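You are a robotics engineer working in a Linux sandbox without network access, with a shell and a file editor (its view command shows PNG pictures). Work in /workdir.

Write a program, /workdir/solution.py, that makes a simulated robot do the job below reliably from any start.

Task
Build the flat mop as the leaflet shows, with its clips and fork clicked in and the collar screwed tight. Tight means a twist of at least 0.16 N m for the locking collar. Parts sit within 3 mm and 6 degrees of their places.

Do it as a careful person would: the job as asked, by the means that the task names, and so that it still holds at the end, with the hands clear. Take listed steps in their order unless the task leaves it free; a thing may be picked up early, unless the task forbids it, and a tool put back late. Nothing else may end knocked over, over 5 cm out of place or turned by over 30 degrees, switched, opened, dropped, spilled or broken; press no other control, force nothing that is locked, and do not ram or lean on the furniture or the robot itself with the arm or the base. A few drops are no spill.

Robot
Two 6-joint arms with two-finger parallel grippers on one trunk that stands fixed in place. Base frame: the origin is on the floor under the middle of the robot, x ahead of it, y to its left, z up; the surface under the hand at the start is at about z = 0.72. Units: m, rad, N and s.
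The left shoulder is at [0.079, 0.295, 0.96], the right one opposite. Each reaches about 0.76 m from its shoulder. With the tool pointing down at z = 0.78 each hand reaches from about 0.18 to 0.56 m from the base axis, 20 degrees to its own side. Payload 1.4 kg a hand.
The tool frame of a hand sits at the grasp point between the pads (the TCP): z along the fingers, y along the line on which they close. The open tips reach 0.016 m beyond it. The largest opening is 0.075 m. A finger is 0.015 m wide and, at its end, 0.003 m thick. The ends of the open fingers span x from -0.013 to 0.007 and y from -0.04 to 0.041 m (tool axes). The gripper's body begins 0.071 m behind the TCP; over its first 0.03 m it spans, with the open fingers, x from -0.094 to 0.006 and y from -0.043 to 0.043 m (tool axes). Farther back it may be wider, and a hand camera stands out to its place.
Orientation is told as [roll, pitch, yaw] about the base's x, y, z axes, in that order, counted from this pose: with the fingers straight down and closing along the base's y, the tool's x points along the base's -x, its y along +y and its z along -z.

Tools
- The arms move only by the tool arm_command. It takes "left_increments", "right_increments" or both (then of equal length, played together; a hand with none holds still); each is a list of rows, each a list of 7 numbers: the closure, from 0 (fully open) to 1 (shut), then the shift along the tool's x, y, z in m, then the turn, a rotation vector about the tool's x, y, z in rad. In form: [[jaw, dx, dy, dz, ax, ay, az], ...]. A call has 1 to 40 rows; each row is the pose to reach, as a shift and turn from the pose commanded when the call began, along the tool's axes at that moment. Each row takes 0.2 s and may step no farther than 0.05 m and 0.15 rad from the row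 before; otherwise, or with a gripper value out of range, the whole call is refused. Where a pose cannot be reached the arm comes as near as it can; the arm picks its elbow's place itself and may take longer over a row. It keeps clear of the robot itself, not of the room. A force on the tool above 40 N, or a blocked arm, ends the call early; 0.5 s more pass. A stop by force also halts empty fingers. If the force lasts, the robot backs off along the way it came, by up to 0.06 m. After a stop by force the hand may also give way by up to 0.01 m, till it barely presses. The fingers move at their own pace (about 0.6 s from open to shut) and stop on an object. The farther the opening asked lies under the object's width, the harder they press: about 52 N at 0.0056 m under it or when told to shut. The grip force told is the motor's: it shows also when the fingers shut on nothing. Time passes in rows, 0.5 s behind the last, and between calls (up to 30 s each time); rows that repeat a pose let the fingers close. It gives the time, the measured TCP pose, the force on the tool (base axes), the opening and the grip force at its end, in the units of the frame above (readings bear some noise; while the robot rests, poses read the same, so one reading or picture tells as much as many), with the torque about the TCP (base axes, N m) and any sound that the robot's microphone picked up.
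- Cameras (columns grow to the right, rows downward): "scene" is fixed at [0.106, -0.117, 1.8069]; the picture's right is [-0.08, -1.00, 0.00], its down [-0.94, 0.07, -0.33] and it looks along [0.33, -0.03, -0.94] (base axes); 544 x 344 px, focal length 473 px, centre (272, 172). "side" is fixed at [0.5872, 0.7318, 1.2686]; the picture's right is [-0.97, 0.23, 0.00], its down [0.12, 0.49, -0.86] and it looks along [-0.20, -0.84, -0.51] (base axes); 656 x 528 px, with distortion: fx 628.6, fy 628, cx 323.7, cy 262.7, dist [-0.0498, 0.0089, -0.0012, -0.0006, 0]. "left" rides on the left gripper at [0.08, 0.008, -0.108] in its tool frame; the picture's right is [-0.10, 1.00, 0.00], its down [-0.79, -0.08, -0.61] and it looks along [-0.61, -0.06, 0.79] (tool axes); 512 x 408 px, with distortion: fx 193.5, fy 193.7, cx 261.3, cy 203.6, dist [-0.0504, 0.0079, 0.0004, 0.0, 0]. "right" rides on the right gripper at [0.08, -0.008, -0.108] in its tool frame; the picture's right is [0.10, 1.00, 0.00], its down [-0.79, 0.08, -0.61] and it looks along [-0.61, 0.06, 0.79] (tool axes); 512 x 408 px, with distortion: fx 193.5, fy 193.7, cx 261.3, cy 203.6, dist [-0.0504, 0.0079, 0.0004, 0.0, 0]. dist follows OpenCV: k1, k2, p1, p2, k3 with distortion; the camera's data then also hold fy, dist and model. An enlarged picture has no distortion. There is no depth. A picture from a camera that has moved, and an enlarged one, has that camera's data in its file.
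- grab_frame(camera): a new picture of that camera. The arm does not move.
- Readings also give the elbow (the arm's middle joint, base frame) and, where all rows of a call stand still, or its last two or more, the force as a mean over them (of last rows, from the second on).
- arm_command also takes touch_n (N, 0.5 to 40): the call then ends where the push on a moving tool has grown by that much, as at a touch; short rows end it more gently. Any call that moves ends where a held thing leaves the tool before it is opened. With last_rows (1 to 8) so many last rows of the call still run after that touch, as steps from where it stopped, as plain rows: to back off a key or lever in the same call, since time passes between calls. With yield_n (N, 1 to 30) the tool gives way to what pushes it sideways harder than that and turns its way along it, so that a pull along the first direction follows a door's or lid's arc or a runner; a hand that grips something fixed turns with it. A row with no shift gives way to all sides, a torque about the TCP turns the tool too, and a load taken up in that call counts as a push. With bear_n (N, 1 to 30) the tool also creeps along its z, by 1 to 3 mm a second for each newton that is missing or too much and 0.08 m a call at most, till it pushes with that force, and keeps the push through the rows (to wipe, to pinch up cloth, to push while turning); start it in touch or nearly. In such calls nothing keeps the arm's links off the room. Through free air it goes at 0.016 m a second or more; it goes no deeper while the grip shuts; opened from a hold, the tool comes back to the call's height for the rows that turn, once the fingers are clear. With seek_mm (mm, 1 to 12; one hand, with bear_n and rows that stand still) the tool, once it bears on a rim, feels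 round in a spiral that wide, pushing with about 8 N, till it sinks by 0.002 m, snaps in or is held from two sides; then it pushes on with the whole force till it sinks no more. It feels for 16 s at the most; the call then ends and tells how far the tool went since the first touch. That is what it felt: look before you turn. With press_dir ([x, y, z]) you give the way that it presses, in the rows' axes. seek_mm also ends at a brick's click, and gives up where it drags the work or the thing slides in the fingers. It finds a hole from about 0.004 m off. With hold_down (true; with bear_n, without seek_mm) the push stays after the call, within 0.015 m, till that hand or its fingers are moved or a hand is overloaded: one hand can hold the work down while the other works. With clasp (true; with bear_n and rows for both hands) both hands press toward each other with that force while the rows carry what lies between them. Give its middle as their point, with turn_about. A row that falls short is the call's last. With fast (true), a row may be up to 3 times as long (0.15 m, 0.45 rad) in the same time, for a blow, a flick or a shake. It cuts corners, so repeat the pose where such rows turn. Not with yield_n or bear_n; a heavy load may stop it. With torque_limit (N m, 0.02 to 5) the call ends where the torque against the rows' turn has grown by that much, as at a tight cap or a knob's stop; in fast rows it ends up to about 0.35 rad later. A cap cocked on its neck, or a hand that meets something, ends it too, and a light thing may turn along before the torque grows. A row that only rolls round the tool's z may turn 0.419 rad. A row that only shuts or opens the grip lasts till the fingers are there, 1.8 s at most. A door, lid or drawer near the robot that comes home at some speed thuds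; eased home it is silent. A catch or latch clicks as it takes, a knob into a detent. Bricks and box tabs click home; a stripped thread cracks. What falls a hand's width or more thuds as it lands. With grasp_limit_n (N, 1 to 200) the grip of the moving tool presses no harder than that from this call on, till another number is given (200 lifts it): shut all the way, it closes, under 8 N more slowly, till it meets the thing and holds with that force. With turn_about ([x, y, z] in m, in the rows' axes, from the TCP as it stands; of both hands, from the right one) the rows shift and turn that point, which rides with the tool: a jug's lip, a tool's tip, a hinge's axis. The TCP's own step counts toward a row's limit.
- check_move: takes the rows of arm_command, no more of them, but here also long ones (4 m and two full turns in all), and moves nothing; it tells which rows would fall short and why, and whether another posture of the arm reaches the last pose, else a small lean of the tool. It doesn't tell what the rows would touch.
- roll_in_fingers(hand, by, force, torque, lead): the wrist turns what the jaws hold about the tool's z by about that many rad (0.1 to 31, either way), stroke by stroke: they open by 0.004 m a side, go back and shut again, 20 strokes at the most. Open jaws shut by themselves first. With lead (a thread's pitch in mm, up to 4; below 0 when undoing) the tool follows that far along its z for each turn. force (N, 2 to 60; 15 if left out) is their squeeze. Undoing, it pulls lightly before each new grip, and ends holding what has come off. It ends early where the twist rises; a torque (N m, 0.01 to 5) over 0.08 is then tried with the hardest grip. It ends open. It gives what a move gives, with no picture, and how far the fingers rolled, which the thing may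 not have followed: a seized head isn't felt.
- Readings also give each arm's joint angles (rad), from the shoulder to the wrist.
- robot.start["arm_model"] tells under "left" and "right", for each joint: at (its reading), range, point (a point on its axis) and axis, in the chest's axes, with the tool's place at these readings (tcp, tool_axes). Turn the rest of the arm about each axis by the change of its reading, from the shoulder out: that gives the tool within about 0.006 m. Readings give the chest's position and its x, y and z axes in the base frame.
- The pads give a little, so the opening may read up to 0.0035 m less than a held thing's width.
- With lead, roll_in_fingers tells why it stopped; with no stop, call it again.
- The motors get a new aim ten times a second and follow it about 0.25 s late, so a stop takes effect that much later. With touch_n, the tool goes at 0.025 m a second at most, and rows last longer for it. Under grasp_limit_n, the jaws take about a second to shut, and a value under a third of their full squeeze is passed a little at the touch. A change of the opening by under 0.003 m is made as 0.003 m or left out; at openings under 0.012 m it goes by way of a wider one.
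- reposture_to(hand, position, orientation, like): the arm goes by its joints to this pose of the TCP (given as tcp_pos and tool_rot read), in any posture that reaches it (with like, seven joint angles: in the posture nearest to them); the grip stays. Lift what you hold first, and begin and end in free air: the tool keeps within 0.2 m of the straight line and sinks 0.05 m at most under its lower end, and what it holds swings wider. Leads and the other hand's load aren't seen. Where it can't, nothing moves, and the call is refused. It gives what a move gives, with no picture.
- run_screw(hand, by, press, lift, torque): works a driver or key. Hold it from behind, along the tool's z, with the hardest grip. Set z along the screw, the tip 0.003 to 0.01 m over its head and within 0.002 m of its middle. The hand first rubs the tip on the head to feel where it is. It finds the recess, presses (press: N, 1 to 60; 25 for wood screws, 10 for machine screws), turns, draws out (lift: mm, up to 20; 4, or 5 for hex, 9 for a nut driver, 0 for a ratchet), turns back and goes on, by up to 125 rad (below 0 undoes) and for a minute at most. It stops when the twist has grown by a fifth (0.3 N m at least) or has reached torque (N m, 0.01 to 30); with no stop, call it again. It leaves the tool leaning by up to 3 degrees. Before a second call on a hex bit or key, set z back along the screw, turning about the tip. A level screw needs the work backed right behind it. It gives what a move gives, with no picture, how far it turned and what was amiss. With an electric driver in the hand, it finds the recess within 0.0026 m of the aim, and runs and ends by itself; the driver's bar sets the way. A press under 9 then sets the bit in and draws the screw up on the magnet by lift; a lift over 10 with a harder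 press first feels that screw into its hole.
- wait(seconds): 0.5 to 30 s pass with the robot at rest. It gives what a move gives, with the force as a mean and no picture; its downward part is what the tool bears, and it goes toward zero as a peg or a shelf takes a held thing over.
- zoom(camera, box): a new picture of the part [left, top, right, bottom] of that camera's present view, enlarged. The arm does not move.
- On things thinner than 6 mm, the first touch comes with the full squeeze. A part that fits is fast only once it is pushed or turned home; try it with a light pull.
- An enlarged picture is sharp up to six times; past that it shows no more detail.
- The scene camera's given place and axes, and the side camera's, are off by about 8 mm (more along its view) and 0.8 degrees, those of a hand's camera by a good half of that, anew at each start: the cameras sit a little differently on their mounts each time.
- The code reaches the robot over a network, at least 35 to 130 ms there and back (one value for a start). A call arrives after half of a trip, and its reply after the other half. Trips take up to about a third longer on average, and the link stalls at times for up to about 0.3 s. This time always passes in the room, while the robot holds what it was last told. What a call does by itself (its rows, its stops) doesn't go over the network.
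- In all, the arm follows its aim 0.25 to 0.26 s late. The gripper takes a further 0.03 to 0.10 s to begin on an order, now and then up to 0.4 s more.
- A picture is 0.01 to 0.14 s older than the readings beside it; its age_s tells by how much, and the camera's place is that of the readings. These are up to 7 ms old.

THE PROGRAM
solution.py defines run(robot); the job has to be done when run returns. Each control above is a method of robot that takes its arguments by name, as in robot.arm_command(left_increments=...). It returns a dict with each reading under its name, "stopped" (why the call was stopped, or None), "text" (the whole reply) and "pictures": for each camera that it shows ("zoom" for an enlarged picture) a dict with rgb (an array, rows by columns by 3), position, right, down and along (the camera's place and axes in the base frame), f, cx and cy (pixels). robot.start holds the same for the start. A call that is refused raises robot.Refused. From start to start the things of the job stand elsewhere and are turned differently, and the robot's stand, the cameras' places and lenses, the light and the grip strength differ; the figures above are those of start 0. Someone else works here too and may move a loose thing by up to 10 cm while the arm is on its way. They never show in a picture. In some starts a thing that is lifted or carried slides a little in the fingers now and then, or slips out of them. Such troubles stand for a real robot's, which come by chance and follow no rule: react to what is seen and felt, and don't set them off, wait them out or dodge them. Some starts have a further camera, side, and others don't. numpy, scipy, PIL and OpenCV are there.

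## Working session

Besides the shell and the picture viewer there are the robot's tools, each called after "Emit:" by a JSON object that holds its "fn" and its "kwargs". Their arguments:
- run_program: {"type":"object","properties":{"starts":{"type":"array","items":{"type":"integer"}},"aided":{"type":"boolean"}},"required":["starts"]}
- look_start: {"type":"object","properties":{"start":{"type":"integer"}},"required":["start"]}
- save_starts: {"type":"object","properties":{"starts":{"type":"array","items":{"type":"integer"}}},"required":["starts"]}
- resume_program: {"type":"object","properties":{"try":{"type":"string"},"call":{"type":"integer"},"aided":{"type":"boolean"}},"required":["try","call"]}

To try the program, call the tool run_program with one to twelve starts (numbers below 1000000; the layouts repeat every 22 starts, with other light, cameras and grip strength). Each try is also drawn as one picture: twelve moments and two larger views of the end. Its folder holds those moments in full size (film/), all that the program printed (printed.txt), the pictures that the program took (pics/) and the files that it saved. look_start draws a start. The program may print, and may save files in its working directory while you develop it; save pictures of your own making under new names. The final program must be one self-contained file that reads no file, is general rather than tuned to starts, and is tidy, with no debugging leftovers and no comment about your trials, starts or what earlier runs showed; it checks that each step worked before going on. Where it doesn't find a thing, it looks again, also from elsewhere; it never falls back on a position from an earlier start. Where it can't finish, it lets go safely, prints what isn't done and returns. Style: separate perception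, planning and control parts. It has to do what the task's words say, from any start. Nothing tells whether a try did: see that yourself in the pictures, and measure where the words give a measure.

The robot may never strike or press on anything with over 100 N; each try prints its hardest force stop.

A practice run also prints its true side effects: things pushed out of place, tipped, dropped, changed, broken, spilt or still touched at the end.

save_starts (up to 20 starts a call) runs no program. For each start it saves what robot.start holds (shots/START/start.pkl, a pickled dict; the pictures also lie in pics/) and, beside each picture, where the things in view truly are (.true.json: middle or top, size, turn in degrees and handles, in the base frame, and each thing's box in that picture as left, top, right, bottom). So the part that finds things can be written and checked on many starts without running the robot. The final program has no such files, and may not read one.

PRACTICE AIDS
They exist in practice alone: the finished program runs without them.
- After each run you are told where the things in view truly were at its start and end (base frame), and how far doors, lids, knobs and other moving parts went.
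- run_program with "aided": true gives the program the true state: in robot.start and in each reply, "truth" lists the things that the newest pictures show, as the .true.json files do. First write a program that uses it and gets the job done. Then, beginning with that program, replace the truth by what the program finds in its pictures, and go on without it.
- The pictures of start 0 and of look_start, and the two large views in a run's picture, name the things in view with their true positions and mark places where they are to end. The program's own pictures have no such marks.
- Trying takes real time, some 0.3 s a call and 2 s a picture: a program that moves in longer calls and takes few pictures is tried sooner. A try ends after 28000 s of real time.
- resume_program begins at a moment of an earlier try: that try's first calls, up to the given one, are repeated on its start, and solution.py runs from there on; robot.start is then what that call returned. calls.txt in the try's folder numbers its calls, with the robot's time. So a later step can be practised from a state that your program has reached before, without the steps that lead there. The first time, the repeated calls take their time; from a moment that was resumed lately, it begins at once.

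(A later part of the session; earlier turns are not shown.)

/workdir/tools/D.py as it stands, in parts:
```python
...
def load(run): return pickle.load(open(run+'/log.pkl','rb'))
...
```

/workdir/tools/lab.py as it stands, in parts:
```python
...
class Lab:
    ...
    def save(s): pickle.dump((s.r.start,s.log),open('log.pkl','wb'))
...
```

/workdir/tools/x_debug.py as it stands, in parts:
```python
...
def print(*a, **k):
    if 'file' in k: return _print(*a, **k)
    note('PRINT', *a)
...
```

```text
truly, parts that move: brown card box lid flap turns from 90 (shut) to 0 (open) degrees: 0 at the start, 0 to 0 on the way, 0 at the end; brown card box right lid wing turns from 90 (shut) to 0 (open) degrees: 0 at the start, 0 to 0 on the way, 0 at the end; brown card box lid turns from 90 (shut) to 0 (open) degrees: 0 at the start, 0 to 0 on the way, 0 at the end; brown card box right back ear turns from 90 (shut) to 0 (open) degrees: 0 at the start, 0 to 0 on the way, 0 at the end; brown card box left lid wing turns from 90 (shut) to 0 (open) degrees: 0 at the start, 0 to 0 on the way, 0 at the end; brown card box left back ear turns from 90 (shut) to 0 (open) degrees: 0 at the start, 0 to 0 on the way, 0 at the end; brown card box back wall turns from 90 (shut) to 0 (open) degrees: -0 at the start, -0 to -0 on the way, -0 at the end
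The clip has clicked in.
The clip has clicked in.
The clip has clicked in.
The clip has clicked in.
The fork has clicked in.
The socket is on.
The pin is on.
The tube is on.
The collar is on.
The collar has taken a twist of 0.26 N m.
Done.

start 151: the program ran to its end; ended at 1371 s after 840 calls; force stops 0; side effects: none; picture: runs/084_start151/film.png
truly, at the start (base frame, m): mop plate middle [0.382, -0.069, 0.729], turned 158.0 degrees; handle socket middle [0.653, -0.023, 0.759], turned -83.0 degrees; pivot pin middle [0.594, -0.396, 0.728], turned 161.0 degrees; handle tube middle [0.545, -0.261, 0.834], turned -61.0 degrees; cloth clip middle [0.344, 0.193, 0.73], turned 14.0 degrees; cloth clip middle [0.688, 0.231, 0.73], turned -14.0 degrees; cloth clip middle [0.588, -0.158, 0.73], turned 56.0 degrees; cloth clip middle [0.46, 0.163, 0.73], turned 111.0 degrees; swivel fork middle [0.548, 0.07, 0.736], turned 178.0 degrees; locking collar middle [0.5, -0.381, 0.733], turned -7.0 degrees; brown card box lid flap middle [0.583, 0.325, 0.721], turned to 0.0 degrees (shut 90.0, open 0.0); brown card box right lid wing middle [0.482, 0.421, 0.721], turned to 0.0 degrees (shut 90.0, open 0.0); handle stand middle [0.545, -0.261, 0.745], turned -61.0 degrees
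truly, at the end (base frame, m): mop plate middle [0.383, -0.071, 0.729], turned 157.0 degrees; handle socket middle [0.383, -0.071, 0.783], turned -27.0 degrees; pivot pin middle [0.393, -0.076, 0.762], turned -24.0 degrees; handle tube middle [0.383, -0.071, 0.888], turned 180.0 degrees; cloth clip middle [0.304, -0.013, 0.739], turned 63.0 degrees; cloth clip middle [0.479, -0.087, 0.739], turned 78.0 degrees; cloth clip middle [0.461, -0.13, 0.739], turned 13.0 degrees; cloth clip middle [0.286, -0.055, 0.739], turned 49.0 degrees; swivel fork middle [0.383, -0.071, 0.751], turned -24.0 degrees; locking collar middle [0.383, -0.071, 0.817], turned 86.0 degrees; brown card box right lid wing middle [0.482, 0.421, 0.721], turned to 0.0 degrees (shut 90.0, open 0.0); brown card box right back ear middle [0.472, 0.528, 0.721], turned to 0.0 degrees (shut 90.0, open 0.0); handle stand middle [0.545, -0.261, 0.745], turned -61.0 degrees
truly, parts that move: brown card box lid flap turns from 90 (shut) to 0 (open) degrees: 0 at the start, 0 to 0 on the way, 0 at the end; brown card box right lid wing turns from 90 (shut) to 0 (open) degrees: 0 at the start, 0 to 0 on the way, 0 at the end; brown card box right back ear turns from 90 (shut) to 0 (open) degrees: 0 at the start, 0 to 0 on the way, 0 at the end; brown card box lid turns from 90 (shut) to 0 (open) degrees: 0 at the start, 0 to 0 on the way, 0 at the end; brown card box left lid wing turns from 90 (shut) to 0 (open) degrees: 0 at the start, 0 to 0 on the way, 0 at the end; brown card box back wall turns from 90 (shut) to 0 (open) degrees: -0 at the start, -0 to -0 on the way, -0 at the end; brown card box left back ear turns from 90 (shut) to 0 (open) degrees: 0 at the start, 0 to 0 on the way, 0 at the end
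The clip has clicked in.
The clip has clicked in.
The clip has clicked in.
The clip has clicked in.
The fork has clicked in.
The socket is on.
The pin is on.
The tube is on.
The collar is on.
The collar has taken a twist of 0.23 N m.
Done.

start 152: the program ran to its end; ended at 1513 s after 925 calls; force stops 0; side effects: none; picture: runs/084_start152/film.png
truly, at the start (base frame, m): mop plate middle [0.387, -0.145, 0.729], turned -89.0 degrees; handle socket middle [0.491, -0.117, 0.759], turned -68.0 degrees; pivot pin middle [0.546, 0.022, 0.728], turned 151.0 degrees; handle tube middle [0.448, -0.359, 0.834], turned -98.0 degrees; cloth clip middle [0.503, 0.107, 0.73], turned -140.0 degrees; cloth clip middle [0.429, 0.057, 0.73], turned -156.0 degrees; cloth clip middle [0.584, -0.232, 0.73], turned -83.0 degrees; cloth clip middle [0.607, -0.126, 0.73], turned -57.0 degrees; swivel fork middle [0.26, -0.018, 0.736], turned -130.0 degrees; locking collar middle [0.545, -0.333, 0.733], turned -104.0 degrees; handle stand middle [0.448, -0.359, 0.745], turned -98.0 degrees; brown card box lid flap middle [0.533, 0.225, 0.721], turned to 0.0 degrees (shut 90.0, open 0.0); brown card box right lid wing middle [0.432, 0.321, 0.721], turned to 0.0 degrees (shut 90.0, open 0.0); brown card box lid middle [0.533, 0.324, 0.721], turned to 0.0 degrees (shut 90.0, open 0.0); brown card box right back ear middle [0.422, 0.428, 0.721], turned to 0.0 degrees (shut 90.0, open 0.0)
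truly, at the end (base frame, m): mop plate middle [0.386, -0.145, 0.729], turned -90.0 degrees; handle socket middle [0.386, -0.145, 0.783], turned 87.0 degrees; pivot pin middle [0.386, -0.134, 0.762], turned 90.0 degrees; handle tube middle [0.386, -0.145, 0.888], turned 146.0 degrees; cloth clip middle [0.41, -0.24, 0.739], turned -34.0 degrees; cloth clip middle [0.363, -0.05, 0.739], turned 6.0 degrees; cloth clip middle [0.409, -0.05, 0.739], turned 81.0 degrees; cloth clip middle [0.364, -0.24, 0.739], turned -48.0 degrees; swivel fork middle [0.386, -0.145, 0.751], turned 90.0 degrees; locking collar middle [0.386, -0.145, 0.817], turned -119.0 degrees; handle stand middle [0.448, -0.359, 0.745], turned -98.0 degrees; brown card box right back ear middle [0.422, 0.428, 0.721], turned to 0.0 degrees (shut 90.0, open 0.0); brown card box right lid wing middle [0.432, 0.321, 0.721], turned to 0.0 degrees (shut 90.0, open 0.0); brown card box right side middle [0.422, 0.537, 0.721], turned to 0.0 degrees (shut 90.0, open 0.0); brown card box lid middle [0.533, 0.324, 0.721], turned to 0.0 degrees (shut 90.0, open 0.0); brown card box back wall middle [0.533, 0.428, 0.721], turned to -0.0 degrees (shut 90.0, open 0.0)
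truly, parts that move: brown card box lid flap turns from 90 (shut) to 0 (open) degrees: 0 at the start, 0 to 0 on the way, 0 at the end; brown card box right lid wing turns from 90 (shut) to 0 (open) degrees: 0 at the start, 0 to 0 on the way, 0 at the end; brown card box lid turns from 90 (shut) to 0 (open) degrees: 0 at the start, 0 to 0 on the way, 0 at the end; brown card box right back ear turns from 90 (shut) to 0 (open) degrees: 0 at the start, 0 to 0 on the way, 0 at the end; brown card box right side turns from 90 (shut) to 0 (open) degrees: 0 at the start, 0 to 0 on the way, 0 at the end; brown card box back wall turns from 90 (shut) to 0 (open) degrees: -0 at the start, -0 to -0 on the way, -0 at the end; brown card box left lid wing turns from 90 (shut) to 0 (open) degrees: 0 at the start, 0 to 0 on the way, 0 at the end
Trouble: the fingers missed the clip.
The clip has clicked in.
The clip has clicked in.
The clip has clicked in.
The clip has clicked in.
The fork has clicked in.
The socket is on.
The pin is on.
The tube is on.
The collar is on.
The collar has taken a twist of 0.23 N m.
Done.

start 153: the program ran to its end; ended at 981 s after 633 calls; force stops 0; side effects: none; picture: runs/084_start153/film.png
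truly, at the start (base frame, m): mop plate middle [0.355, -0.146, 0.729], turned -2.0 degrees; handle socket middle [0.501, -0.444, 0.759], turned 24.0 degrees; pivot pin middle [0.614, -0.129, 0.728], turned -179.0 degrees; handle tube middle [0.467, -0.291, 0.834], turned -107.0 degrees; cloth clip middle [0.472, -0.015, 0.73], turned -23.0 degrees; cloth clip middle [0.544, 0.009, 0.73], turned -151.0 degrees; cloth clip middle [0.506, 0.063, 0.73], turned -21.0 degrees; cloth clip middle [0.591, -0.182, 0.73], turned -13.0 degrees; swivel fork middle [0.459, 0.188, 0.736], turned 116.0 degrees; locking collar middle [0.48, -0.378, 0.733], turned 41.0 degrees; handle stand middle [0.467, -0.291, 0.745], turned -107.0 degrees; brown card box lid flap middle [0.533, 0.275, 0.721], turned to 0.0 degrees (shut 90.0, open 0.0); brown card box right lid wing middle [0.432, 0.371, 0.721], turned to 0.0 degrees (shut 90.0, open 0.0); brown card box lid middle [0.533, 0.374, 0.721], turned to 0.0 degrees (shut 90.0, open 0.0)
truly, at the end (base frame, m): mop plate middle [0.352, -0.146, 0.729], turned -2.0 degrees; handle socket middle [0.353, -0.146, 0.783], turned -2.0 degrees; pivot pin middle [0.365, -0.147, 0.762], turned -2.0 degrees; handle tube middle [0.437, 0.091, 0.731], turned 150.0 degrees; cloth clip middle [0.448, -0.126, 0.739], turned -158.0 degrees; cloth clip middle [0.258, -0.12, 0.739], turned 48.0 degrees; cloth clip middle [0.257, -0.166, 0.739], turned -57.0 degrees; cloth clip middle [0.447, -0.172, 0.739], turned -167.0 degrees; swivel fork middle [0.352, -0.146, 0.751], turned -2.0 degrees; locking collar middle [0.48, -0.378, 0.733], turned 41.0 degrees; brown card box right lid wing middle [0.432, 0.371, 0.721], turned to 0.0 degrees (shut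 90.0, open 0.0); handle stand middle [0.466, -0.286, 0.745], turned -107.0 degrees; brown card box right back ear middle [0.422, 0.478, 0.721], turned to 0.0 degrees (shut 90.0, open 0.0); brown card box right side middle [0.422, 0.587, 0.721], turned to 0.0 degrees (shut 90.0, open 0.0); brown card box lid middle [0.533, 0.374, 0.721], turned to 0.0 degrees (shut 90.0, open 0.0); brown card box lid flap middle [0.533, 0.275, 0.721], turned to 0.0 degrees (shut 90.0, open 0.0)
truly, parts that move: brown card box lid flap turns from 90 (shut) to 0 (open) degrees: 0 at the start, 0 to 0 on the way, 0 at the end; brown card box right lid wing turns from 90 (shut) to 0 (open) degrees: 0 at the start, 0 to 0 on the way, 0 at the end; brown card box lid turns from 90 (shut) to 0 (open) degrees: 0 at the start, 0 to 0 on the way, 0 at the end; brown card box right back ear turns from 90 (shut) to 0 (open) degrees: 0 at the start, 0 to 0 on the way, 0 at the end; brown card box right side turns from 90 (shut) to 0 (open) degrees: 0 at the start, 0 to 0 on the way, 0 at the end; brown card box left lid wing turns from 90 (shut) to 0 (open) degrees: 0 at the start, 0 to 0 on the way, 0 at the end; brown card box back wall turns from 90 (shut) to 0 (open) degrees: -0 at the start, -0 to -0 on the way, -0 at the end
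The clip has clicked in.
The clip has clicked in.
The clip has clicked in.
The clip has clicked in.
Trouble: the fork is not where it was.
The fork has clicked in.
The socket is on.
The pin is on.
Trouble: something holds up the right hand.
Trouble: something holds up the right hand.
Trouble: the plate is not where it was.
Trouble: the plate is not where it was.
Trouble: the plate is not where it was.
Trouble: the plate is not where it was.
Trouble: the plate is not where it was.
Trouble: the plate is not where it was.
Trouble: the plate is not where it was.
Trouble: the plate is not where it was.
Not done: fit the tube, fit the collar, tighten the collar, set the pin square

start 154: the program ran to its end; ended at 1623 s after 939 calls; force stops 0; side effects: none; picture: runs/084_start154/film.png
truly, at the start (base frame, m): mop plate middle [0.462, -0.093, 0.729], turned -89.0 degrees; handle socket middle [0.645, -0.103, 0.759], turned 95.0 degrees; pivot pin middle [0.448, 0.175, 0.728], turned 70.0 degrees; handle tube middle [0.508, -0.328, 0.834], turned -101.0 degrees; cloth clip middle [0.404, 0.083, 0.73], turned 164.0 degrees; cloth clip middle [0.634, -0.046, 0.73], turned 58.0 degrees; cloth clip middle [0.571, 0.072, 0.73], turned -161.0 degrees; cloth clip middle [0.392, 0.265, 0.73], turned -153.0 degrees; swivel fork middle [0.546, 0.167, 0.736], turned -36.0 degrees; locking collar middle [0.511, -0.432, 0.733], turned 143.0 degrees; brown card box lid flap middle [0.533, 0.325, 0.721], turned to 0.0 degrees (shut 90.0, open 0.0); brown card box right lid wing middle [0.432, 0.421, 0.721], turned to 0.0 degrees (shut 90.0, open 0.0); handle stand middle [0.508, -0.328, 0.745], turned -101.0 degrees; brown card box lid middle [0.533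, 0.424, 0.721], turned to 0.0 degrees (shut 90.0, open 0.0); brown card box right back ear middle [0.422, 0.528, 0.721], turned to 0.0 degrees (shut 90.0, open 0.0); brown card box left lid wing middle [0.634, 0.421, 0.721], turned to 0.0 degrees (shut 90.0, open 0.0)
truly, at the end (base frame, m): mop plate middle [0.465, -0.091, 0.729], turned -89.0 degrees; handle socket middle [0.465, -0.092, 0.783], turned 91.0 degrees; pivot pin middle [0.465, -0.103, 0.762], turned -88.0 degrees; handle tube middle [0.465, -0.092, 0.888], turned 71.0 degrees; cloth clip middle [0.486, 0.004, 0.739], turned 177.0 degrees; cloth clip middle [0.443, -0.187, 0.739], turned -8.0 degrees; cloth clip middle [0.44, 0.003, 0.739], turned -44.0 degrees; cloth clip middle [0.489, -0.186, 0.739], turned -24.0 degrees; swivel fork middle [0.465, -0.091, 0.751], turned 92.0 degrees; locking collar middle [0.465, -0.092, 0.817], turned -12.0 degrees; brown card box right lid wing middle [0.432, 0.421, 0.721], turned to 0.0 degrees (shut 90.0, open 0.0); handle stand middle [0.505, -0.328, 0.745], turned -101.0 degrees; brown card box right back ear middle [0.422, 0.528, 0.721], turned to 0.0 degrees (shut 90.0, open 0.0); brown card box lid flap middle [0.533, 0.325, 0.721], turned to 0.0 degrees (shut 90.0, open 0.0); brown card box lid middle [0.533, 0.424, 0.721], turned to 0.0 degrees (shut 90.0, open 0.0); brown card box right side middle [0.422, 0.637, 0.721], turned to 0.0 degrees (shut 90.0, open 0.0)
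truly, parts that move: brown card box lid flap turns from 90 (shut) to 0 (open) degrees: 0 at the start, 0 to 0 on the way, 0 at the end; brown card box right lid wing turns from 90 (shut) to 0 (open) degrees: 0 at the start, 0 to 0 on the way, 0 at the end; brown card box lid turns from 90 (shut) to 0 (open) degrees: 0 at the start, 0 to 0 on the way, 0 at the end; brown card box right back ear turns from 90 (shut) to 0 (open) degrees: 0 at the start, 0 to 0 on the way, 0 at the end; brown card box left lid wing turns from 90 (shut) to 0 (open) degrees: 0 at the start, 0 to 0 on the way, 0 at the end; brown card box right side turns from 90 (shut) to 0 (open) degrees: 0 at the start, 0 to 0 on the way, 0 at the end; brown card box back wall turns from 90 (shut) to 0 (open) degrees: -0 at the start, -0 to -0 on the way, -0 at the end; brown card box left back ear turns from 90 (shut) to 0 (open) degrees: 0 at the start, 0 to 0 on the way, 0 at the end
The clip has clicked in.
The clip has clicked in.
The clip has clicked in.
The clip has clicked in.
The fork has clicked in.
The socket is on.
The pin is on.
The tube is on.
The collar is on.
The collar has taken a twist of 0.24 N m.
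Done.

start 155: the program ran to its end; ended at 1673 s after 978 calls; force stops 0; side effects: none; picture: runs/084_start155/film.png
truly, at the start (base frame, m): mop plate middle [0.397, 0.024, 0.729], turned 4.0 degrees; handle socket middle [0.461, -0.096, 0.759], turned -173.0 degrees; pivot pin middle [0.461, -0.404, 0.728], turned -160.0 degrees; handle tube middle [0.426, -0.32, 0.834], turned -110.0 degrees; cloth clip middle [0.517, -0.094, 0.73], turned -105.0 degrees; cloth clip middle [0.4, 0.238, 0.73], turned 35.0 degrees; cloth clip middle [0.58, -0.03, 0.73], turned 121.0 degrees; cloth clip middle [0.587, -0.136, 0.73], turned 141.0 degrees; swivel fork middle [0.578, 0.166, 0.736], turned 140.0 degrees; locking collar middle [0.562, -0.285, 0.733], turned -62.0 degrees; handle stand middle [0.426, -0.32, 0.745], turned -110.0 degrees; brown card box lid flap middle [0.533, 0.325, 0.721], turned to 0.0 degrees (shut 90.0, open 0.0); brown card box right lid wing middle [0.432, 0.421, 0.721], turned to 0.0 degrees (shut 90.0, open 0.0); brown card box lid middle [0.533, 0.424, 0.721], turned to 0.0 degrees (shut 90.0, open 0.0)
truly, at the end (base frame, m): mop plate middle [0.391, 0.024, 0.729], turned 4.0 degrees; handle socket middle [0.391, 0.024, 0.783], turned 1.0 degrees; pivot pin middle [0.403, 0.025, 0.762], turned 4.0 degrees; handle tube middle [0.391, 0.025, 0.888], turned -25.0 degrees; cloth clip middle [0.295, 0.041, 0.739], turned -9.0 degrees; cloth clip middle [0.487, 0.008, 0.739], turned -9.0 degrees; cloth clip middle [0.484, 0.053, 0.739], turned 22.0 degrees; cloth clip middle [0.298, -0.005, 0.739], turned -134.0 degrees; swivel fork middle [0.391, 0.024, 0.751], turned -176.0 degrees; locking collar middle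 [0.391, 0.024, 0.817], turned 128.0 degrees; handle stand middle [0.426, -0.32, 0.745], turned -110.0 degrees; brown card box right lid wing middle [0.432, 0.421, 0.721], turned to 0.0 degrees (shut 90.0, open 0.0); brown card box right back ear middle [0.422, 0.528, 0.721], turned to 0.0 degrees (shut 90.0, open 0.0); brown card box lid flap middle [0.533, 0.325, 0.721], turned to 0.0 degrees (shut 90.0, open 0.0); brown card box lid middle [0.533, 0.424, 0.721], turned to 0.0 degrees (shut 90.0, open 0.0); brown card box right side middle [0.422, 0.637, 0.721], turned to 0.0 degrees (shut 90.0, open 0.0)
truly, parts that move: brown card box lid flap turns from 90 (shut) to 0 (open) degrees: 0 at the start, 0 to 0 on the way, 0 at the end; brown card box right lid wing turns from 90 (shut) to 0 (open) degrees: 0 at the start, 0 to 0 on the way, 0 at the end; brown card box lid turns from 90 (shut) to 0 (open) degrees: 0 at the start, 0 to 0 on the way, 0 at the end; brown card box right back ear turns from 90 (shut) to 0 (open) degrees: 0 at the start, 0 to 0 on the way, 0 at the end; brown card box right side turns from 90 (shut) to 0 (open) degrees: 0 at the start, 0 to 0 on the way, 0 at the end; brown card box left lid wing turns from 90 (shut) to 0 (open) degrees: 0 at the start, 0 to 0 on the way, 0 at the end; brown card box back wall turns from 90 (shut) to 0 (open) degrees: -0 at the start, -0 to -0 on the way, -0 at the end
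The clip has clicked in.
Trouble: the fingers missed the clip.
The clip has clicked in.
The clip has clicked in.
The clip has clicked in.
Trouble: the left arm stopped in row 6 (left hand): the held thing left the tool; the commanded pose is now the measured one.
The fork has clicked in.
The socket is on.
The pin is on.
The tube is on.
The collar is on.
The collar has taken a twist of 0.24 N m.
Done.
```

View /workdir/runs/084_start153/film.png

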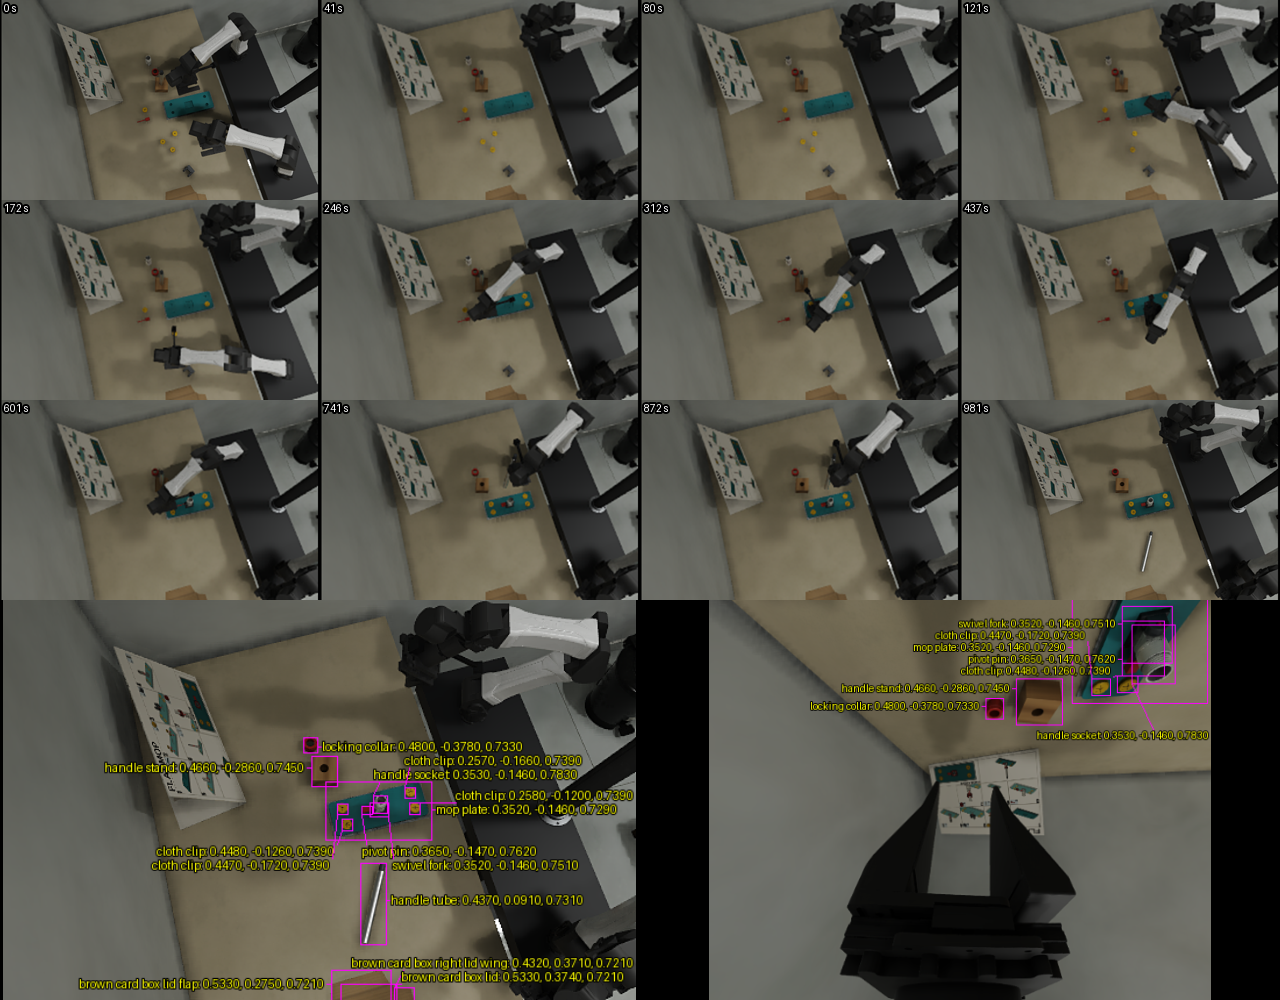

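```bash
cd /workdir && awk '$1>455' runs/084_start153/calls.txt | awk '{printf "%s:%s:%s ", $1,int($2),substr($4,1,3)} END{print ""}' | fold -w 200; ls runs/084_start153/pics | grep png | sort -n | tail -100 | tr '\n' ' '; grep -n "holds up" -B22 -A6 src/*.py | cut -d- -f3- | cut -c1-150
```

```text
456:734:arm 457:734:zoo 458:734:zoo 459:734:zoo 460:734:zoo 461:734:zoo 462:734:zoo 463:734:zoo 464:740:arm 465:743:arm 466:745:arm 467:745:zoo 468:745:zoo 469:748:arm 470:750:arm 471:752:arm 472:757:
arm 473:759:arm 474:759:zoo 475:759:zoo 476:762:arm 477:762:zoo 478:765:arm 479:765:zoo 480:765:zoo 481:765:zoo 482:766:zoo 483:766:zoo 484:766:zoo 485:766:zoo 486:772:arm 487:774:arm 488:777:arm 489:
777:zoo 490:777:zoo 491:782:arm 492:785:arm 493:785:zoo 494:785:zoo 495:788:arm 496:788:zoo 497:791:arm 498:791:zoo 499:791:zoo 500:791:zoo 501:791:zoo 502:791:zoo 503:791:zoo 504:791:zoo 505:797:arm 
506:799:arm 507:802:arm 508:802:zoo 509:802:zoo 510:807:arm 511:809:arm 512:809:zoo 513:809:zoo 514:812:arm 515:812:zoo 516:815:arm 517:815:zoo 518:815:zoo 519:815:zoo 520:815:zoo 521:815:zoo 522:815:
zoo 523:816:zoo 524:821:arm 525:824:arm 526:826:arm 527:826:zoo 528:826:zoo 529:831:arm 530:834:arm 531:834:zoo 532:834:zoo 533:837:arm 534:837:zoo 535:839:arm 536:839:zoo 537:840:zoo 538:840:zoo 539:
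840:zoo 540:840:zoo 541:840:zoo 542:840:zoo 543:846:arm 544:849:arm 545:851:arm 546:851:zoo 547:852:zoo 548:856:arm 549:859:arm 550:859:zoo 551:859:zoo 552:862:arm 553:862:zoo 554:865:arm 555:865:zoo 
556:865:zoo 557:865:zoo 558:865:zoo 559:865:zoo 560:865:zoo 561:865:zoo 562:871:arm 563:874:arm 564:876:arm 565:876:zoo 566:877:zoo 567:881:arm 568:884:arm 569:884:zoo 570:884:zoo 571:887:arm 572:887:
zoo 573:890:arm 574:890:zoo 575:890:zoo 576:890:zoo 577:890:zoo 578:890:zoo 579:890:zoo 580:890:zoo 581:896:arm 582:899:arm 583:901:arm 584:901:zoo 585:902:zoo 586:906:arm 587:909:arm 588:909:zoo 589:
909:zoo 590:912:arm 591:912:zoo 592:915:arm 593:915:zoo 594:915:zoo 595:915:zoo 596:915:zoo 597:915:zoo 598:915:zoo 599:915:zoo 600:921:arm 601:924:arm 602:926:arm 603:926:zoo 604:927:zoo 605:931:arm 
606:934:arm 607:934:zoo 608:934:zoo 609:937:arm 610:937:zoo 611:940:arm 612:940:zoo 613:940:zoo 614:940:zoo 615:940:zoo 616:940:zoo 617:940:zoo 618:940:zoo 619:946:arm 620:949:arm 621:951:arm 622:951:
zoo 623:952:zoo 624:961:arm 625:961:zoo 626:964:arm 627:966:arm 628:968:arm 629:970:arm 630:971:arm 631:973:arm 632:973:zoo 633:980:arm 
517_zoom.png 518_zoom.png 524_zoom.png 525_zoom.png 527_zoom.png 529_zoom.png 530_zoom.png 531_zoom.png 532_zoom.png 533_zoom.png 534_zoom.png 535_zoom.png 539_zoom.png 540_zoom.png 544_zoom.png 545_zoom.png 547_zoom.png 549_zoom.png 550_zoom.png 551_zoom.png 552_zoom.png 553_zoom.png 554_zoom.png 555_zoom.png 559_zoom.png 560_zoom.png 563_zoom.png 564_zoom.png 566_zoom.png 568_zoom.png 569_zoom.png 570_zoom.png 571_zoom.png 572_zoom.png 573_zoom.png 574_zoom.png 579_zoom.png 580_zoom.png 583_zoom.png 584_zoom.png 586_zoom.png 588_zoom.png 589_zoom.png 590_zoom.png 591_zoom.png 592_zoom.png 593_zoom.png 594_zoom.png 598_zoom.png 599_zoom.png 602_zoom.png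 603_zoom.png 605_zoom.png 607_zoom.png 608_zoom.png 609_zoom.png 610_zoom.png 611_zoom.png 612_zoom.png 613_zoom.png 618_zoom.png 619_zoom.png 622_zoom.png 623_zoom.png 625_zoom.png 627_zoom.png 628_zoom.png 629_zoom.png 630_zoom.png 631_zoom.png 632_zoom.png 633_zoom.png 637_zoom.png 638_zoom.png 641_zoom.png 642_zoom.png 644_zoom.png 646_zoom.png 647_zoom.png 648_zoom.png 649_zoom.png 650_zoom.png 651_zoom.png 652_zoom.png 657_zoom.png 658_zoom.png 661_zoom.png 662_zoom.png 664_zoom.png 666_zoom.png 667_zoom.png 668_zoom.png 669_zoom.png 670_zoom.png 671_zoom.png 672_zoom.png 676_zoom.png 677_zoom.png 679_zoom.png 687_zoom.png 
    So play and friction act alike at each stop, and what the aim must lead by is learnt from the earlier ones.
    """

    def __init__(self, arm, tool, way):
        back = arm.posture(shift(-0.012 * unit(way)) @ tool) - arm.posture(tool)
        self.arm, self.way, self.leads = arm, unit(way), []
        self.run_up = np.where(back < -0.002, -1, 1) * np.clip(np.abs(back), 0.018, 0.07)

    def settle(self, tool, tolerance=np.inf, point=PADS):
        """Comes to the pose, again and again till a point of the tool is that near its line."""
        arm, goal, misses = self.arm, self.arm.posture(tool), []
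        for attempt in range(6):
            aim = goal + (np.mean(self.leads[-4:], axis=0) if self.leads else 0)
            arm.follow([aim + self.run_up, aim + self.run_up, aim], 0.5)
            self.leads.append(aim - arm.posture())
            miss = apply(arm.tool, point) - apply(tool, point)
            note("   settle", miss * 1000)
            if np.hypot(np.linalg.norm(np.cross(miss, self.way)), miss @ self.way / 4) < tolerance * (1 + attempt / 4):
                break
            misses.append(np.linalg.norm(miss))
            if attempt > 1 and min(misses[-2:]) > 6 * MM:
src/h_control.py:152:                raise Trouble(f"something holds up the {arm.hand} hand")
        arm.lead = np.mean(self.leads[-2:], axis=0)
        note("   lead", arm.lead * 1000, "run", np.sign(self.run_up), "q", goal, (arm.aim - arm.reading)[:3, 3] * 1000)


class Link:
    """The connection to the robot, with its newest readings and whether the last catch heard took or gave way."""
```

```bash
cd /workdir && awk '$1>385 && $1<=456' runs/084_start153/calls.txt | awk '{printf "%s:%s:%s ", $1,int($2),substr($4,1,3)} END{print ""}' | fold -w 200; cat > /tmp/m153.py <<'E'
import json, glob, os, sys, numpy as np
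from PIL import Image, ImageDraw
ims=[]
for n in range(int(sys.argv[1]),int(sys.argv[2])):
    p=f'/workdir/runs/084_start153/pics/{n:03d}_zoom.png'
    if os.path.exists(p):
        j=json.load(open(p[:-3]+'json'))
        im=Image.open(p).convert('RGB'); im=Image.fromarray(((np.asarray(im)/255.)**0.7*255).astype(np.uint8)); im.thumbnail((220,176))
        t=Image.new('RGB',(220,176)); t.paste(im,(0,0))
        d=ImageDraw.Draw(t); pos=j.get('position'); 
        d.text((2,2),f"{n} {np.round(pos,2).tolist()}",fill=(255,255,0))
        ims.append(t)
W=7
M=Image.new('RGB',(220*W,176*((len(ims)+W-1)//W)))
for i,t in enumerate(ims): M.paste(t,(220*(i%W),176*(i//W)))
M.save('/tmp/m153.png'); print(len(ims))
E
python /tmp/m153.py 440 535; sed -n 1,94p src/i_worker.py | cut -c1-150
```

```text
386:640:zoo 387:643:arm 388:645:arm 389:647:arm 390:647:zoo 391:648:zoo 392:650:arm 393:650:zoo 394:650:zoo 395:652:arm 396:655:arm 397:657:arm 398:658:arm 399:658:zoo 400:660:arm 401:660:zoo 402:662:
arm 403:662:zoo 404:663:arm 405:663:zoo 406:665:arm 407:665:zoo 408:667:arm 409:667:zoo 410:668:arm 411:668:zoo 412:670:arm 413:670:zoo 414:672:arm 415:672:zoo 416:674:arm 417:674:zoo 418:675:arm 419:
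675:zoo 420:677:arm 421:677:zoo 422:679:arm 423:679:zoo 424:680:arm 425:682:arm 426:683:arm 427:686:arm 428:686:zoo 429:686:zoo 430:686:zoo 431:687:zoo 432:688:arm 433:694:arm 434:696:arm 435:696:zoo 
436:698:arm 437:701:arm 438:702:arm 439:704:arm 440:705:arm 441:708:arm 442:708:zoo 443:711:arm 444:713:arm 445:714:zoo 446:714:zoo 447:716:arm 448:719:arm 449:721:arm 450:725:arm 451:728:arm 452:728:
zoo 453:728:zoo 454:731:arm 455:731:zoo 456:734:arm 
44
# =============================================================================
# Control: looking around, taking and putting down
# =============================================================================

class Worker:
    """Moves the arms among the things on the table and keeps the world up to date."""

    def __init__(self, robot):
        self.link, calibration = Link(robot), Calibration()
        self.arms = {hand: Arm(self.link, hand, calibration) for hand in HANDS}
        self.cameras, self.world = Cameras(self.link, self.arms), World(calibration)
        self.load = None
        self.unknown, self.mistaken = [], []
        self.looked_from = {hand: [parked(hand)] for hand in HANDS}

    def space(self, hand):
        solids = self.world.obstacles() + self.unknown
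        return Space(hand, self.world.calibration, solids, self.arms[other_hand(hand)].joints)

    def cargo(self, hand):
        return self.load.cloud if self.load and self.load.hand == hand else None

    def travel(self, hand, joints):
        arm, space = self.arms[hand], self.space(hand)
        for margin, narrows in mm((22, 0), (13, 0), (7, 0), (13, 30), (7, 50)):
            route = space.route(arm.joints, joints, arm.width, self.cargo(hand), margin, narrows)
            if route is not None:
                return arm.travel(route)
        raise Trouble(f"the {hand} arm finds no free way")

    def park(self, *hands):
        for hand in hands:
            if joint_distance(self.arms[hand].joints, parked(hand)) > 0.03:
                self.travel(hand, parked(hand))

    @contextmanager
    def overlooking(self, hand):
        """Turns a parked hand's camera to the middle of the table for a while."""
        self.travel(hand, parked(hand, 0.3))
        yield
        self.park(hand)

    def go(self, hand, tool):
        self.park(other_hand(hand))
        self.travel(hand, inverse(hand, tool)[0])

    def free_hands(self, point):
        """The hands that hold nothing, the one nearer to a point first."""
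        hands = [hand for hand in HANDS if self.cargo(hand) is None]
        return sorted(hands, key=lambda hand: np.linalg.norm(point - ARM_BASE[hand]))

    def look_at(self, target, distances, hands=None, across=0 * Z):
        """Brings a hand's camera to a target, from a posture unlike the last ones; gives the hand."""
        for direction, hand in itertools.product((across, 0 * Z), hands or self.free_hands(target)):
            self.park(other_hand(hand))
            choices = viewpoints(self.space(hand), target, distances, self.arms[hand].width, direction)
            if choices:
                earlier = self.looked_from[hand]
                earlier.append(max(choices, key=lambda q: min(np.linalg.norm(q - other) for other in earlier[-4:])))
                self.travel(hand, earlier[-1])
                return hand
        raise Trouble("no hand gets a view of the place")

    @contextmanager
    def keeping_high(self):
        """Keeps the arms above the parts, while it is not known where they lie."""
        self.unknown = [box((0.15, -1, 0), (1, 1, TABLE_Z + 0.085))]
        if self.world.stand:
            self.unknown.append(drum(((0.04, 0), (0.04, 0.23)), self.world.stand.pose, 12))
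        try:
            yield
        finally:
            self.unknown = []

    def spot_plate(self):
        """Finds the plate with the scene camera, or else with a hand's; gives that camera's name and the pose seen."""
        for name in ("scene", *self.free_hands(self.world.plate[:3, 3])):
            with self.overlooking(name) if name in HANDS else nullcontext(), suppress(Trouble):
                seen = find_plate(self.cameras, self.world, name)
                self.world.calibration.loosen_plate(0.02, seen)
                return name, seen
        raise Trouble("the plate is not in sight")

    def wake(self):
        """Parks the arms over whatever lies below them, and fits the cameras and the arms to the scene."""
        world, cameras = self.world, self.cameras
        for hand, arm in self.arms.items():
            self.unknown = [box((0.3, -1, 0), (1, 1, min(arm.tool[2, 3] - 0.03, 0.99)))]
            world.wall = min(-0.62, arm.tool[1, 3] - 0.1)
            if arm.width < WIDEST - 2 * MM:
                arm.open_to(WIDEST)
            self.park(hand)
        (finder, seen), mounted = self.spot_plate(), {}
        for hand in HANDS:
```

View /tmp/m153.png

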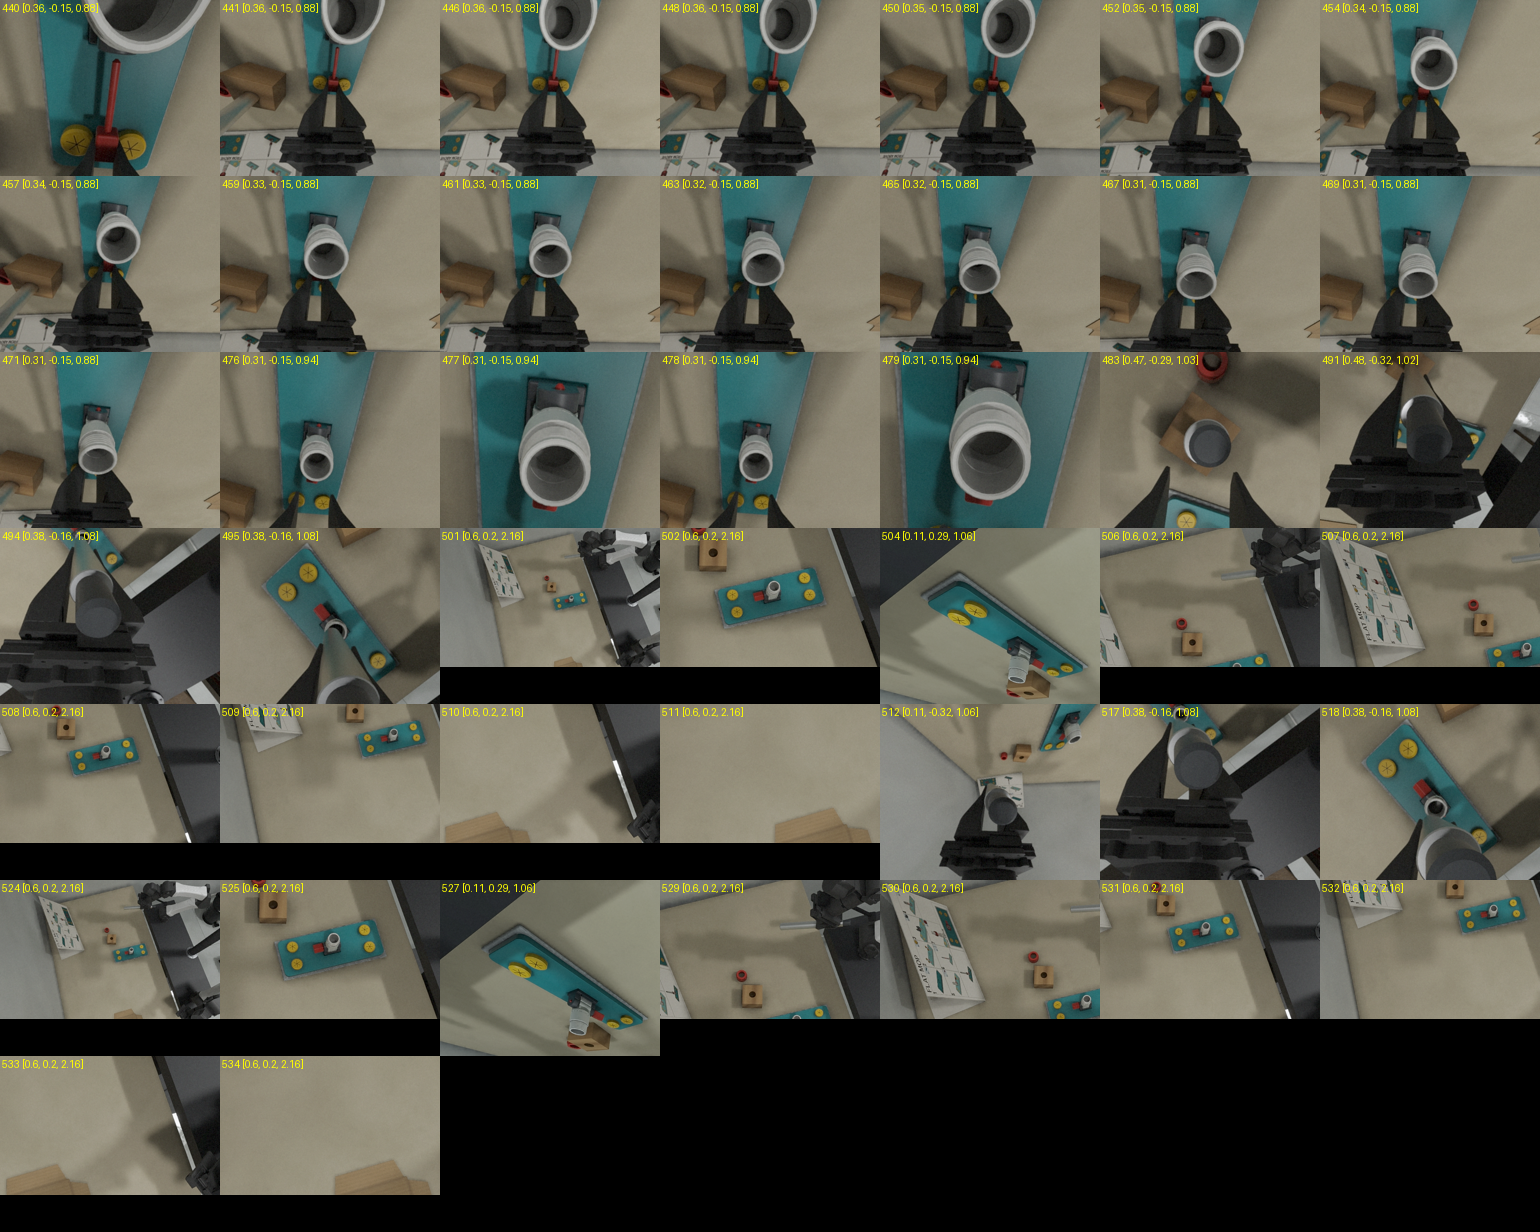

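```bash
cd /workdir && cat > /tmp/m153b.py <<'E'
import json, glob, os, sys, numpy as np
from PIL import Image, ImageDraw
ims=[]
for n in map(int,sys.argv[1:]):
    p=f'/workdir/runs/084_start153/pics/{n:03d}_zoom.png'
    j=json.load(open(p[:-3]+'json'))
    im=Image.open(p).convert('RGB'); im=Image.fromarray(((np.asarray(im)/255.)**0.6*255).astype(np.uint8)); im.thumbnail((400,320))
    t=Image.new('RGB',(400,320)); t.paste(im,(0,0))
    d=ImageDraw.Draw(t); d.text((2,2),f"{n} {np.round(j['position'],3).tolist()} f{j['f']:.0f} c{j['cx']:.0f},{j['cy']:.0f}",fill=(255,255,0))
    ims.append(t); print(n,np.round(j['position'],4),np.round(j['along'],3),np.round(j['right'],3))
W=4
M=Image.new('RGB',(400*W,320*((len(ims)+W-1)//W)))
for i,t in enumerate(ims): M.paste(t,(400*(i%W),320*(i//W)))
M.save('/tmp/m153.png')
E
python /tmp/m153b.py 491 494 495 512 517 518 535 539 540 559 560 676; grep -n "def insert" -A75 src/j_*.py | cut -d- -f2- | cut -c1-150
```

```text
491 [ 0.4837 -0.3187  1.0192] [-0.135  0.221 -0.966] [-0.953 -0.296  0.065]
494 [ 0.3775 -0.161   1.0785] [-0.202  0.141 -0.969] [-0.678 -0.735  0.034]
495 [ 0.3775 -0.161   1.0785] [-0.202  0.141 -0.969] [-0.678 -0.735  0.034]
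512 [ 0.1137 -0.3204  1.0601] [ 0.908 -0.298 -0.295] [ 0.295  0.954 -0.056]
517 [ 0.3789 -0.1615  1.0783] [-0.2    0.146 -0.969] [-0.684 -0.729  0.031]
518 [ 0.3789 -0.1616  1.0783] [-0.2    0.146 -0.969] [-0.684 -0.729  0.031]
535 [ 0.1136 -0.3212  1.0602] [ 0.909 -0.297 -0.294] [ 0.295  0.954 -0.052]
539 [ 0.3791 -0.1631  1.0714] [-0.224  0.143 -0.964] [-0.684 -0.728  0.051]
540 [ 0.3791 -0.1631  1.0714] [-0.224  0.143 -0.964] [-0.684 -0.728  0.051]
559 [ 0.3806 -0.1638  1.0717] [-0.218  0.148 -0.965] [-0.688 -0.725  0.044]
560 [ 0.3806 -0.1638  1.0717] [-0.218  0.148 -0.965] [-0.688 -0.725  0.044]
676 [ 0.3816 -0.1635  1.0728] [-0.23   0.141 -0.963] [-0.69  -0.721  0.059]
274:    def insert(self, step, visit):
        """Takes the held part to its seat, pushes it in and lets it go."""
        arm = self.arms[visit.hand]
        if step.kind in SNAPPING:
            self.link.latched = False
        seat = self.enter(step, visit)
        try:
            self.push_in(step, seat)
        except Trouble as trouble:
            print(f"While the {step.kind.name} went in, {trouble}.")
            arm.relax()
        self.world.built.append((step.kind, visit.station.seat))
        self.last = Fitting(step, visit.station.seat)
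        self.let_go()

    def inspect(self, step, seat, hand=None, looks=3):
        """A fitted part's pose in its seat's frame, as a hand sees it from where it is or from elsewhere; or None."""
        world = self.world
        middle = apply(world.plate @ seat, step.kind.middle)
        across = (world.plate @ seat)[:3, :3] @ step.way * (step.kind is PIN)
        for left in reversed(range(looks)):
            if not hand or abs(unit(middle - self.cameras.pose(hand)[:3, 3]) @ across) > ACROSS:
                hand = self.look_at(middle, (0.16, 0.2, 0.25, 0.3, 0.36, 0.45), across=across)
            world.calibration.loosen_plate(3 * MM)
            try:
                plate = sight_plate(self.cameras, world, hand, 0.02)
            except Trouble:
                if not left:
                    raise
                hand = None
                continue
            view = self.cameras.look(hand, around(apply(plate @ seat, step.kind.hull.corners), 0.012))
            others = [Thing(kind, plate @ at) for kind, at in [(PLATE, np.eye(4))] + world.built if at is not seat]
            blockers = [solid for thing in others + world.loose + [world.stand] for solid in thing.solids]
            fit = sight_seated(view, step, plate @ seat, blockers)
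            _seated(view, step, plate @ seat, fit, blockers)
            if fit.score > 0.35:
                return inv(plate @ seat) @ fit.pose
            hand = None
        return None

    def secure(self, hand=None):
        """Sees to it that the part fitted last is home. One that can't be got there counts as loose again."""
        fitting = self.last
        step, seat = fitting.step, fitting.seat
        for attempt in range(4):
            clicked = step.kind in SNAPPING and self.link.latched
            off = self.inspect(step, seat, hand, 1 if clicked else 3)
            short = np.inf if off is None else -off[:3, 3] @ step.way
            needs_push = 1.8 * MM < short < 12 * MM if step.kind is PIN else step.kind in SNAPPING and not clicked
            if off is None or attempt == 3 or not needs_push:
                break
            hand = self.press(step, seat, max(short, 0))
        no_socket = step.kind is PIN and self.inspect(STEP_OF[SOCKET], SOCKET_SEAT, hand) is None
        fitting.secured = not no_socket and (clicked or short < step.slack)
        if fitting.secured:
            print(f"The {step.kind.name} has clicked in." if clicked else f"The {step.kind.name} is on.")
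            return self.refasten() if step.kind in (SOCKET, PIN, TUBE) else None
        self.unfit(step, off)
        if step.kind is PIN and off is not None:
            self.draw_pin(fitting)
        if no_socket:
            self.unfit(STEP_OF[SOCKET], None)
            raise Trouble("the socket has fallen out of the fork")
        if off is None or step.kind is PIN:
            raise Trouble(f"the {step.kind.name} is not in its seat")

    def draw_pin(self, fitting):
        """Grips a pin that has not gone home, levels it and draws it out. If that fails, it counts as fitted again."""
        world, step, seat, pin = self.world, fitting.step, fitting.seat, self.world.loose[-1]
        try:
            if not any(self.grip(plan_pick(world, step, pin), pin) for _ in range(2)):
                raise Trouble("the pin does not stay where it is")
            arm = self.arms[self.load.hand]
            plate = sight_plate(self.cameras, world, arm.hand, 0.012, [self.check_load()], self.load)
            off = inv(plate @ seat) @ arm.tool @ self.load.pose
```

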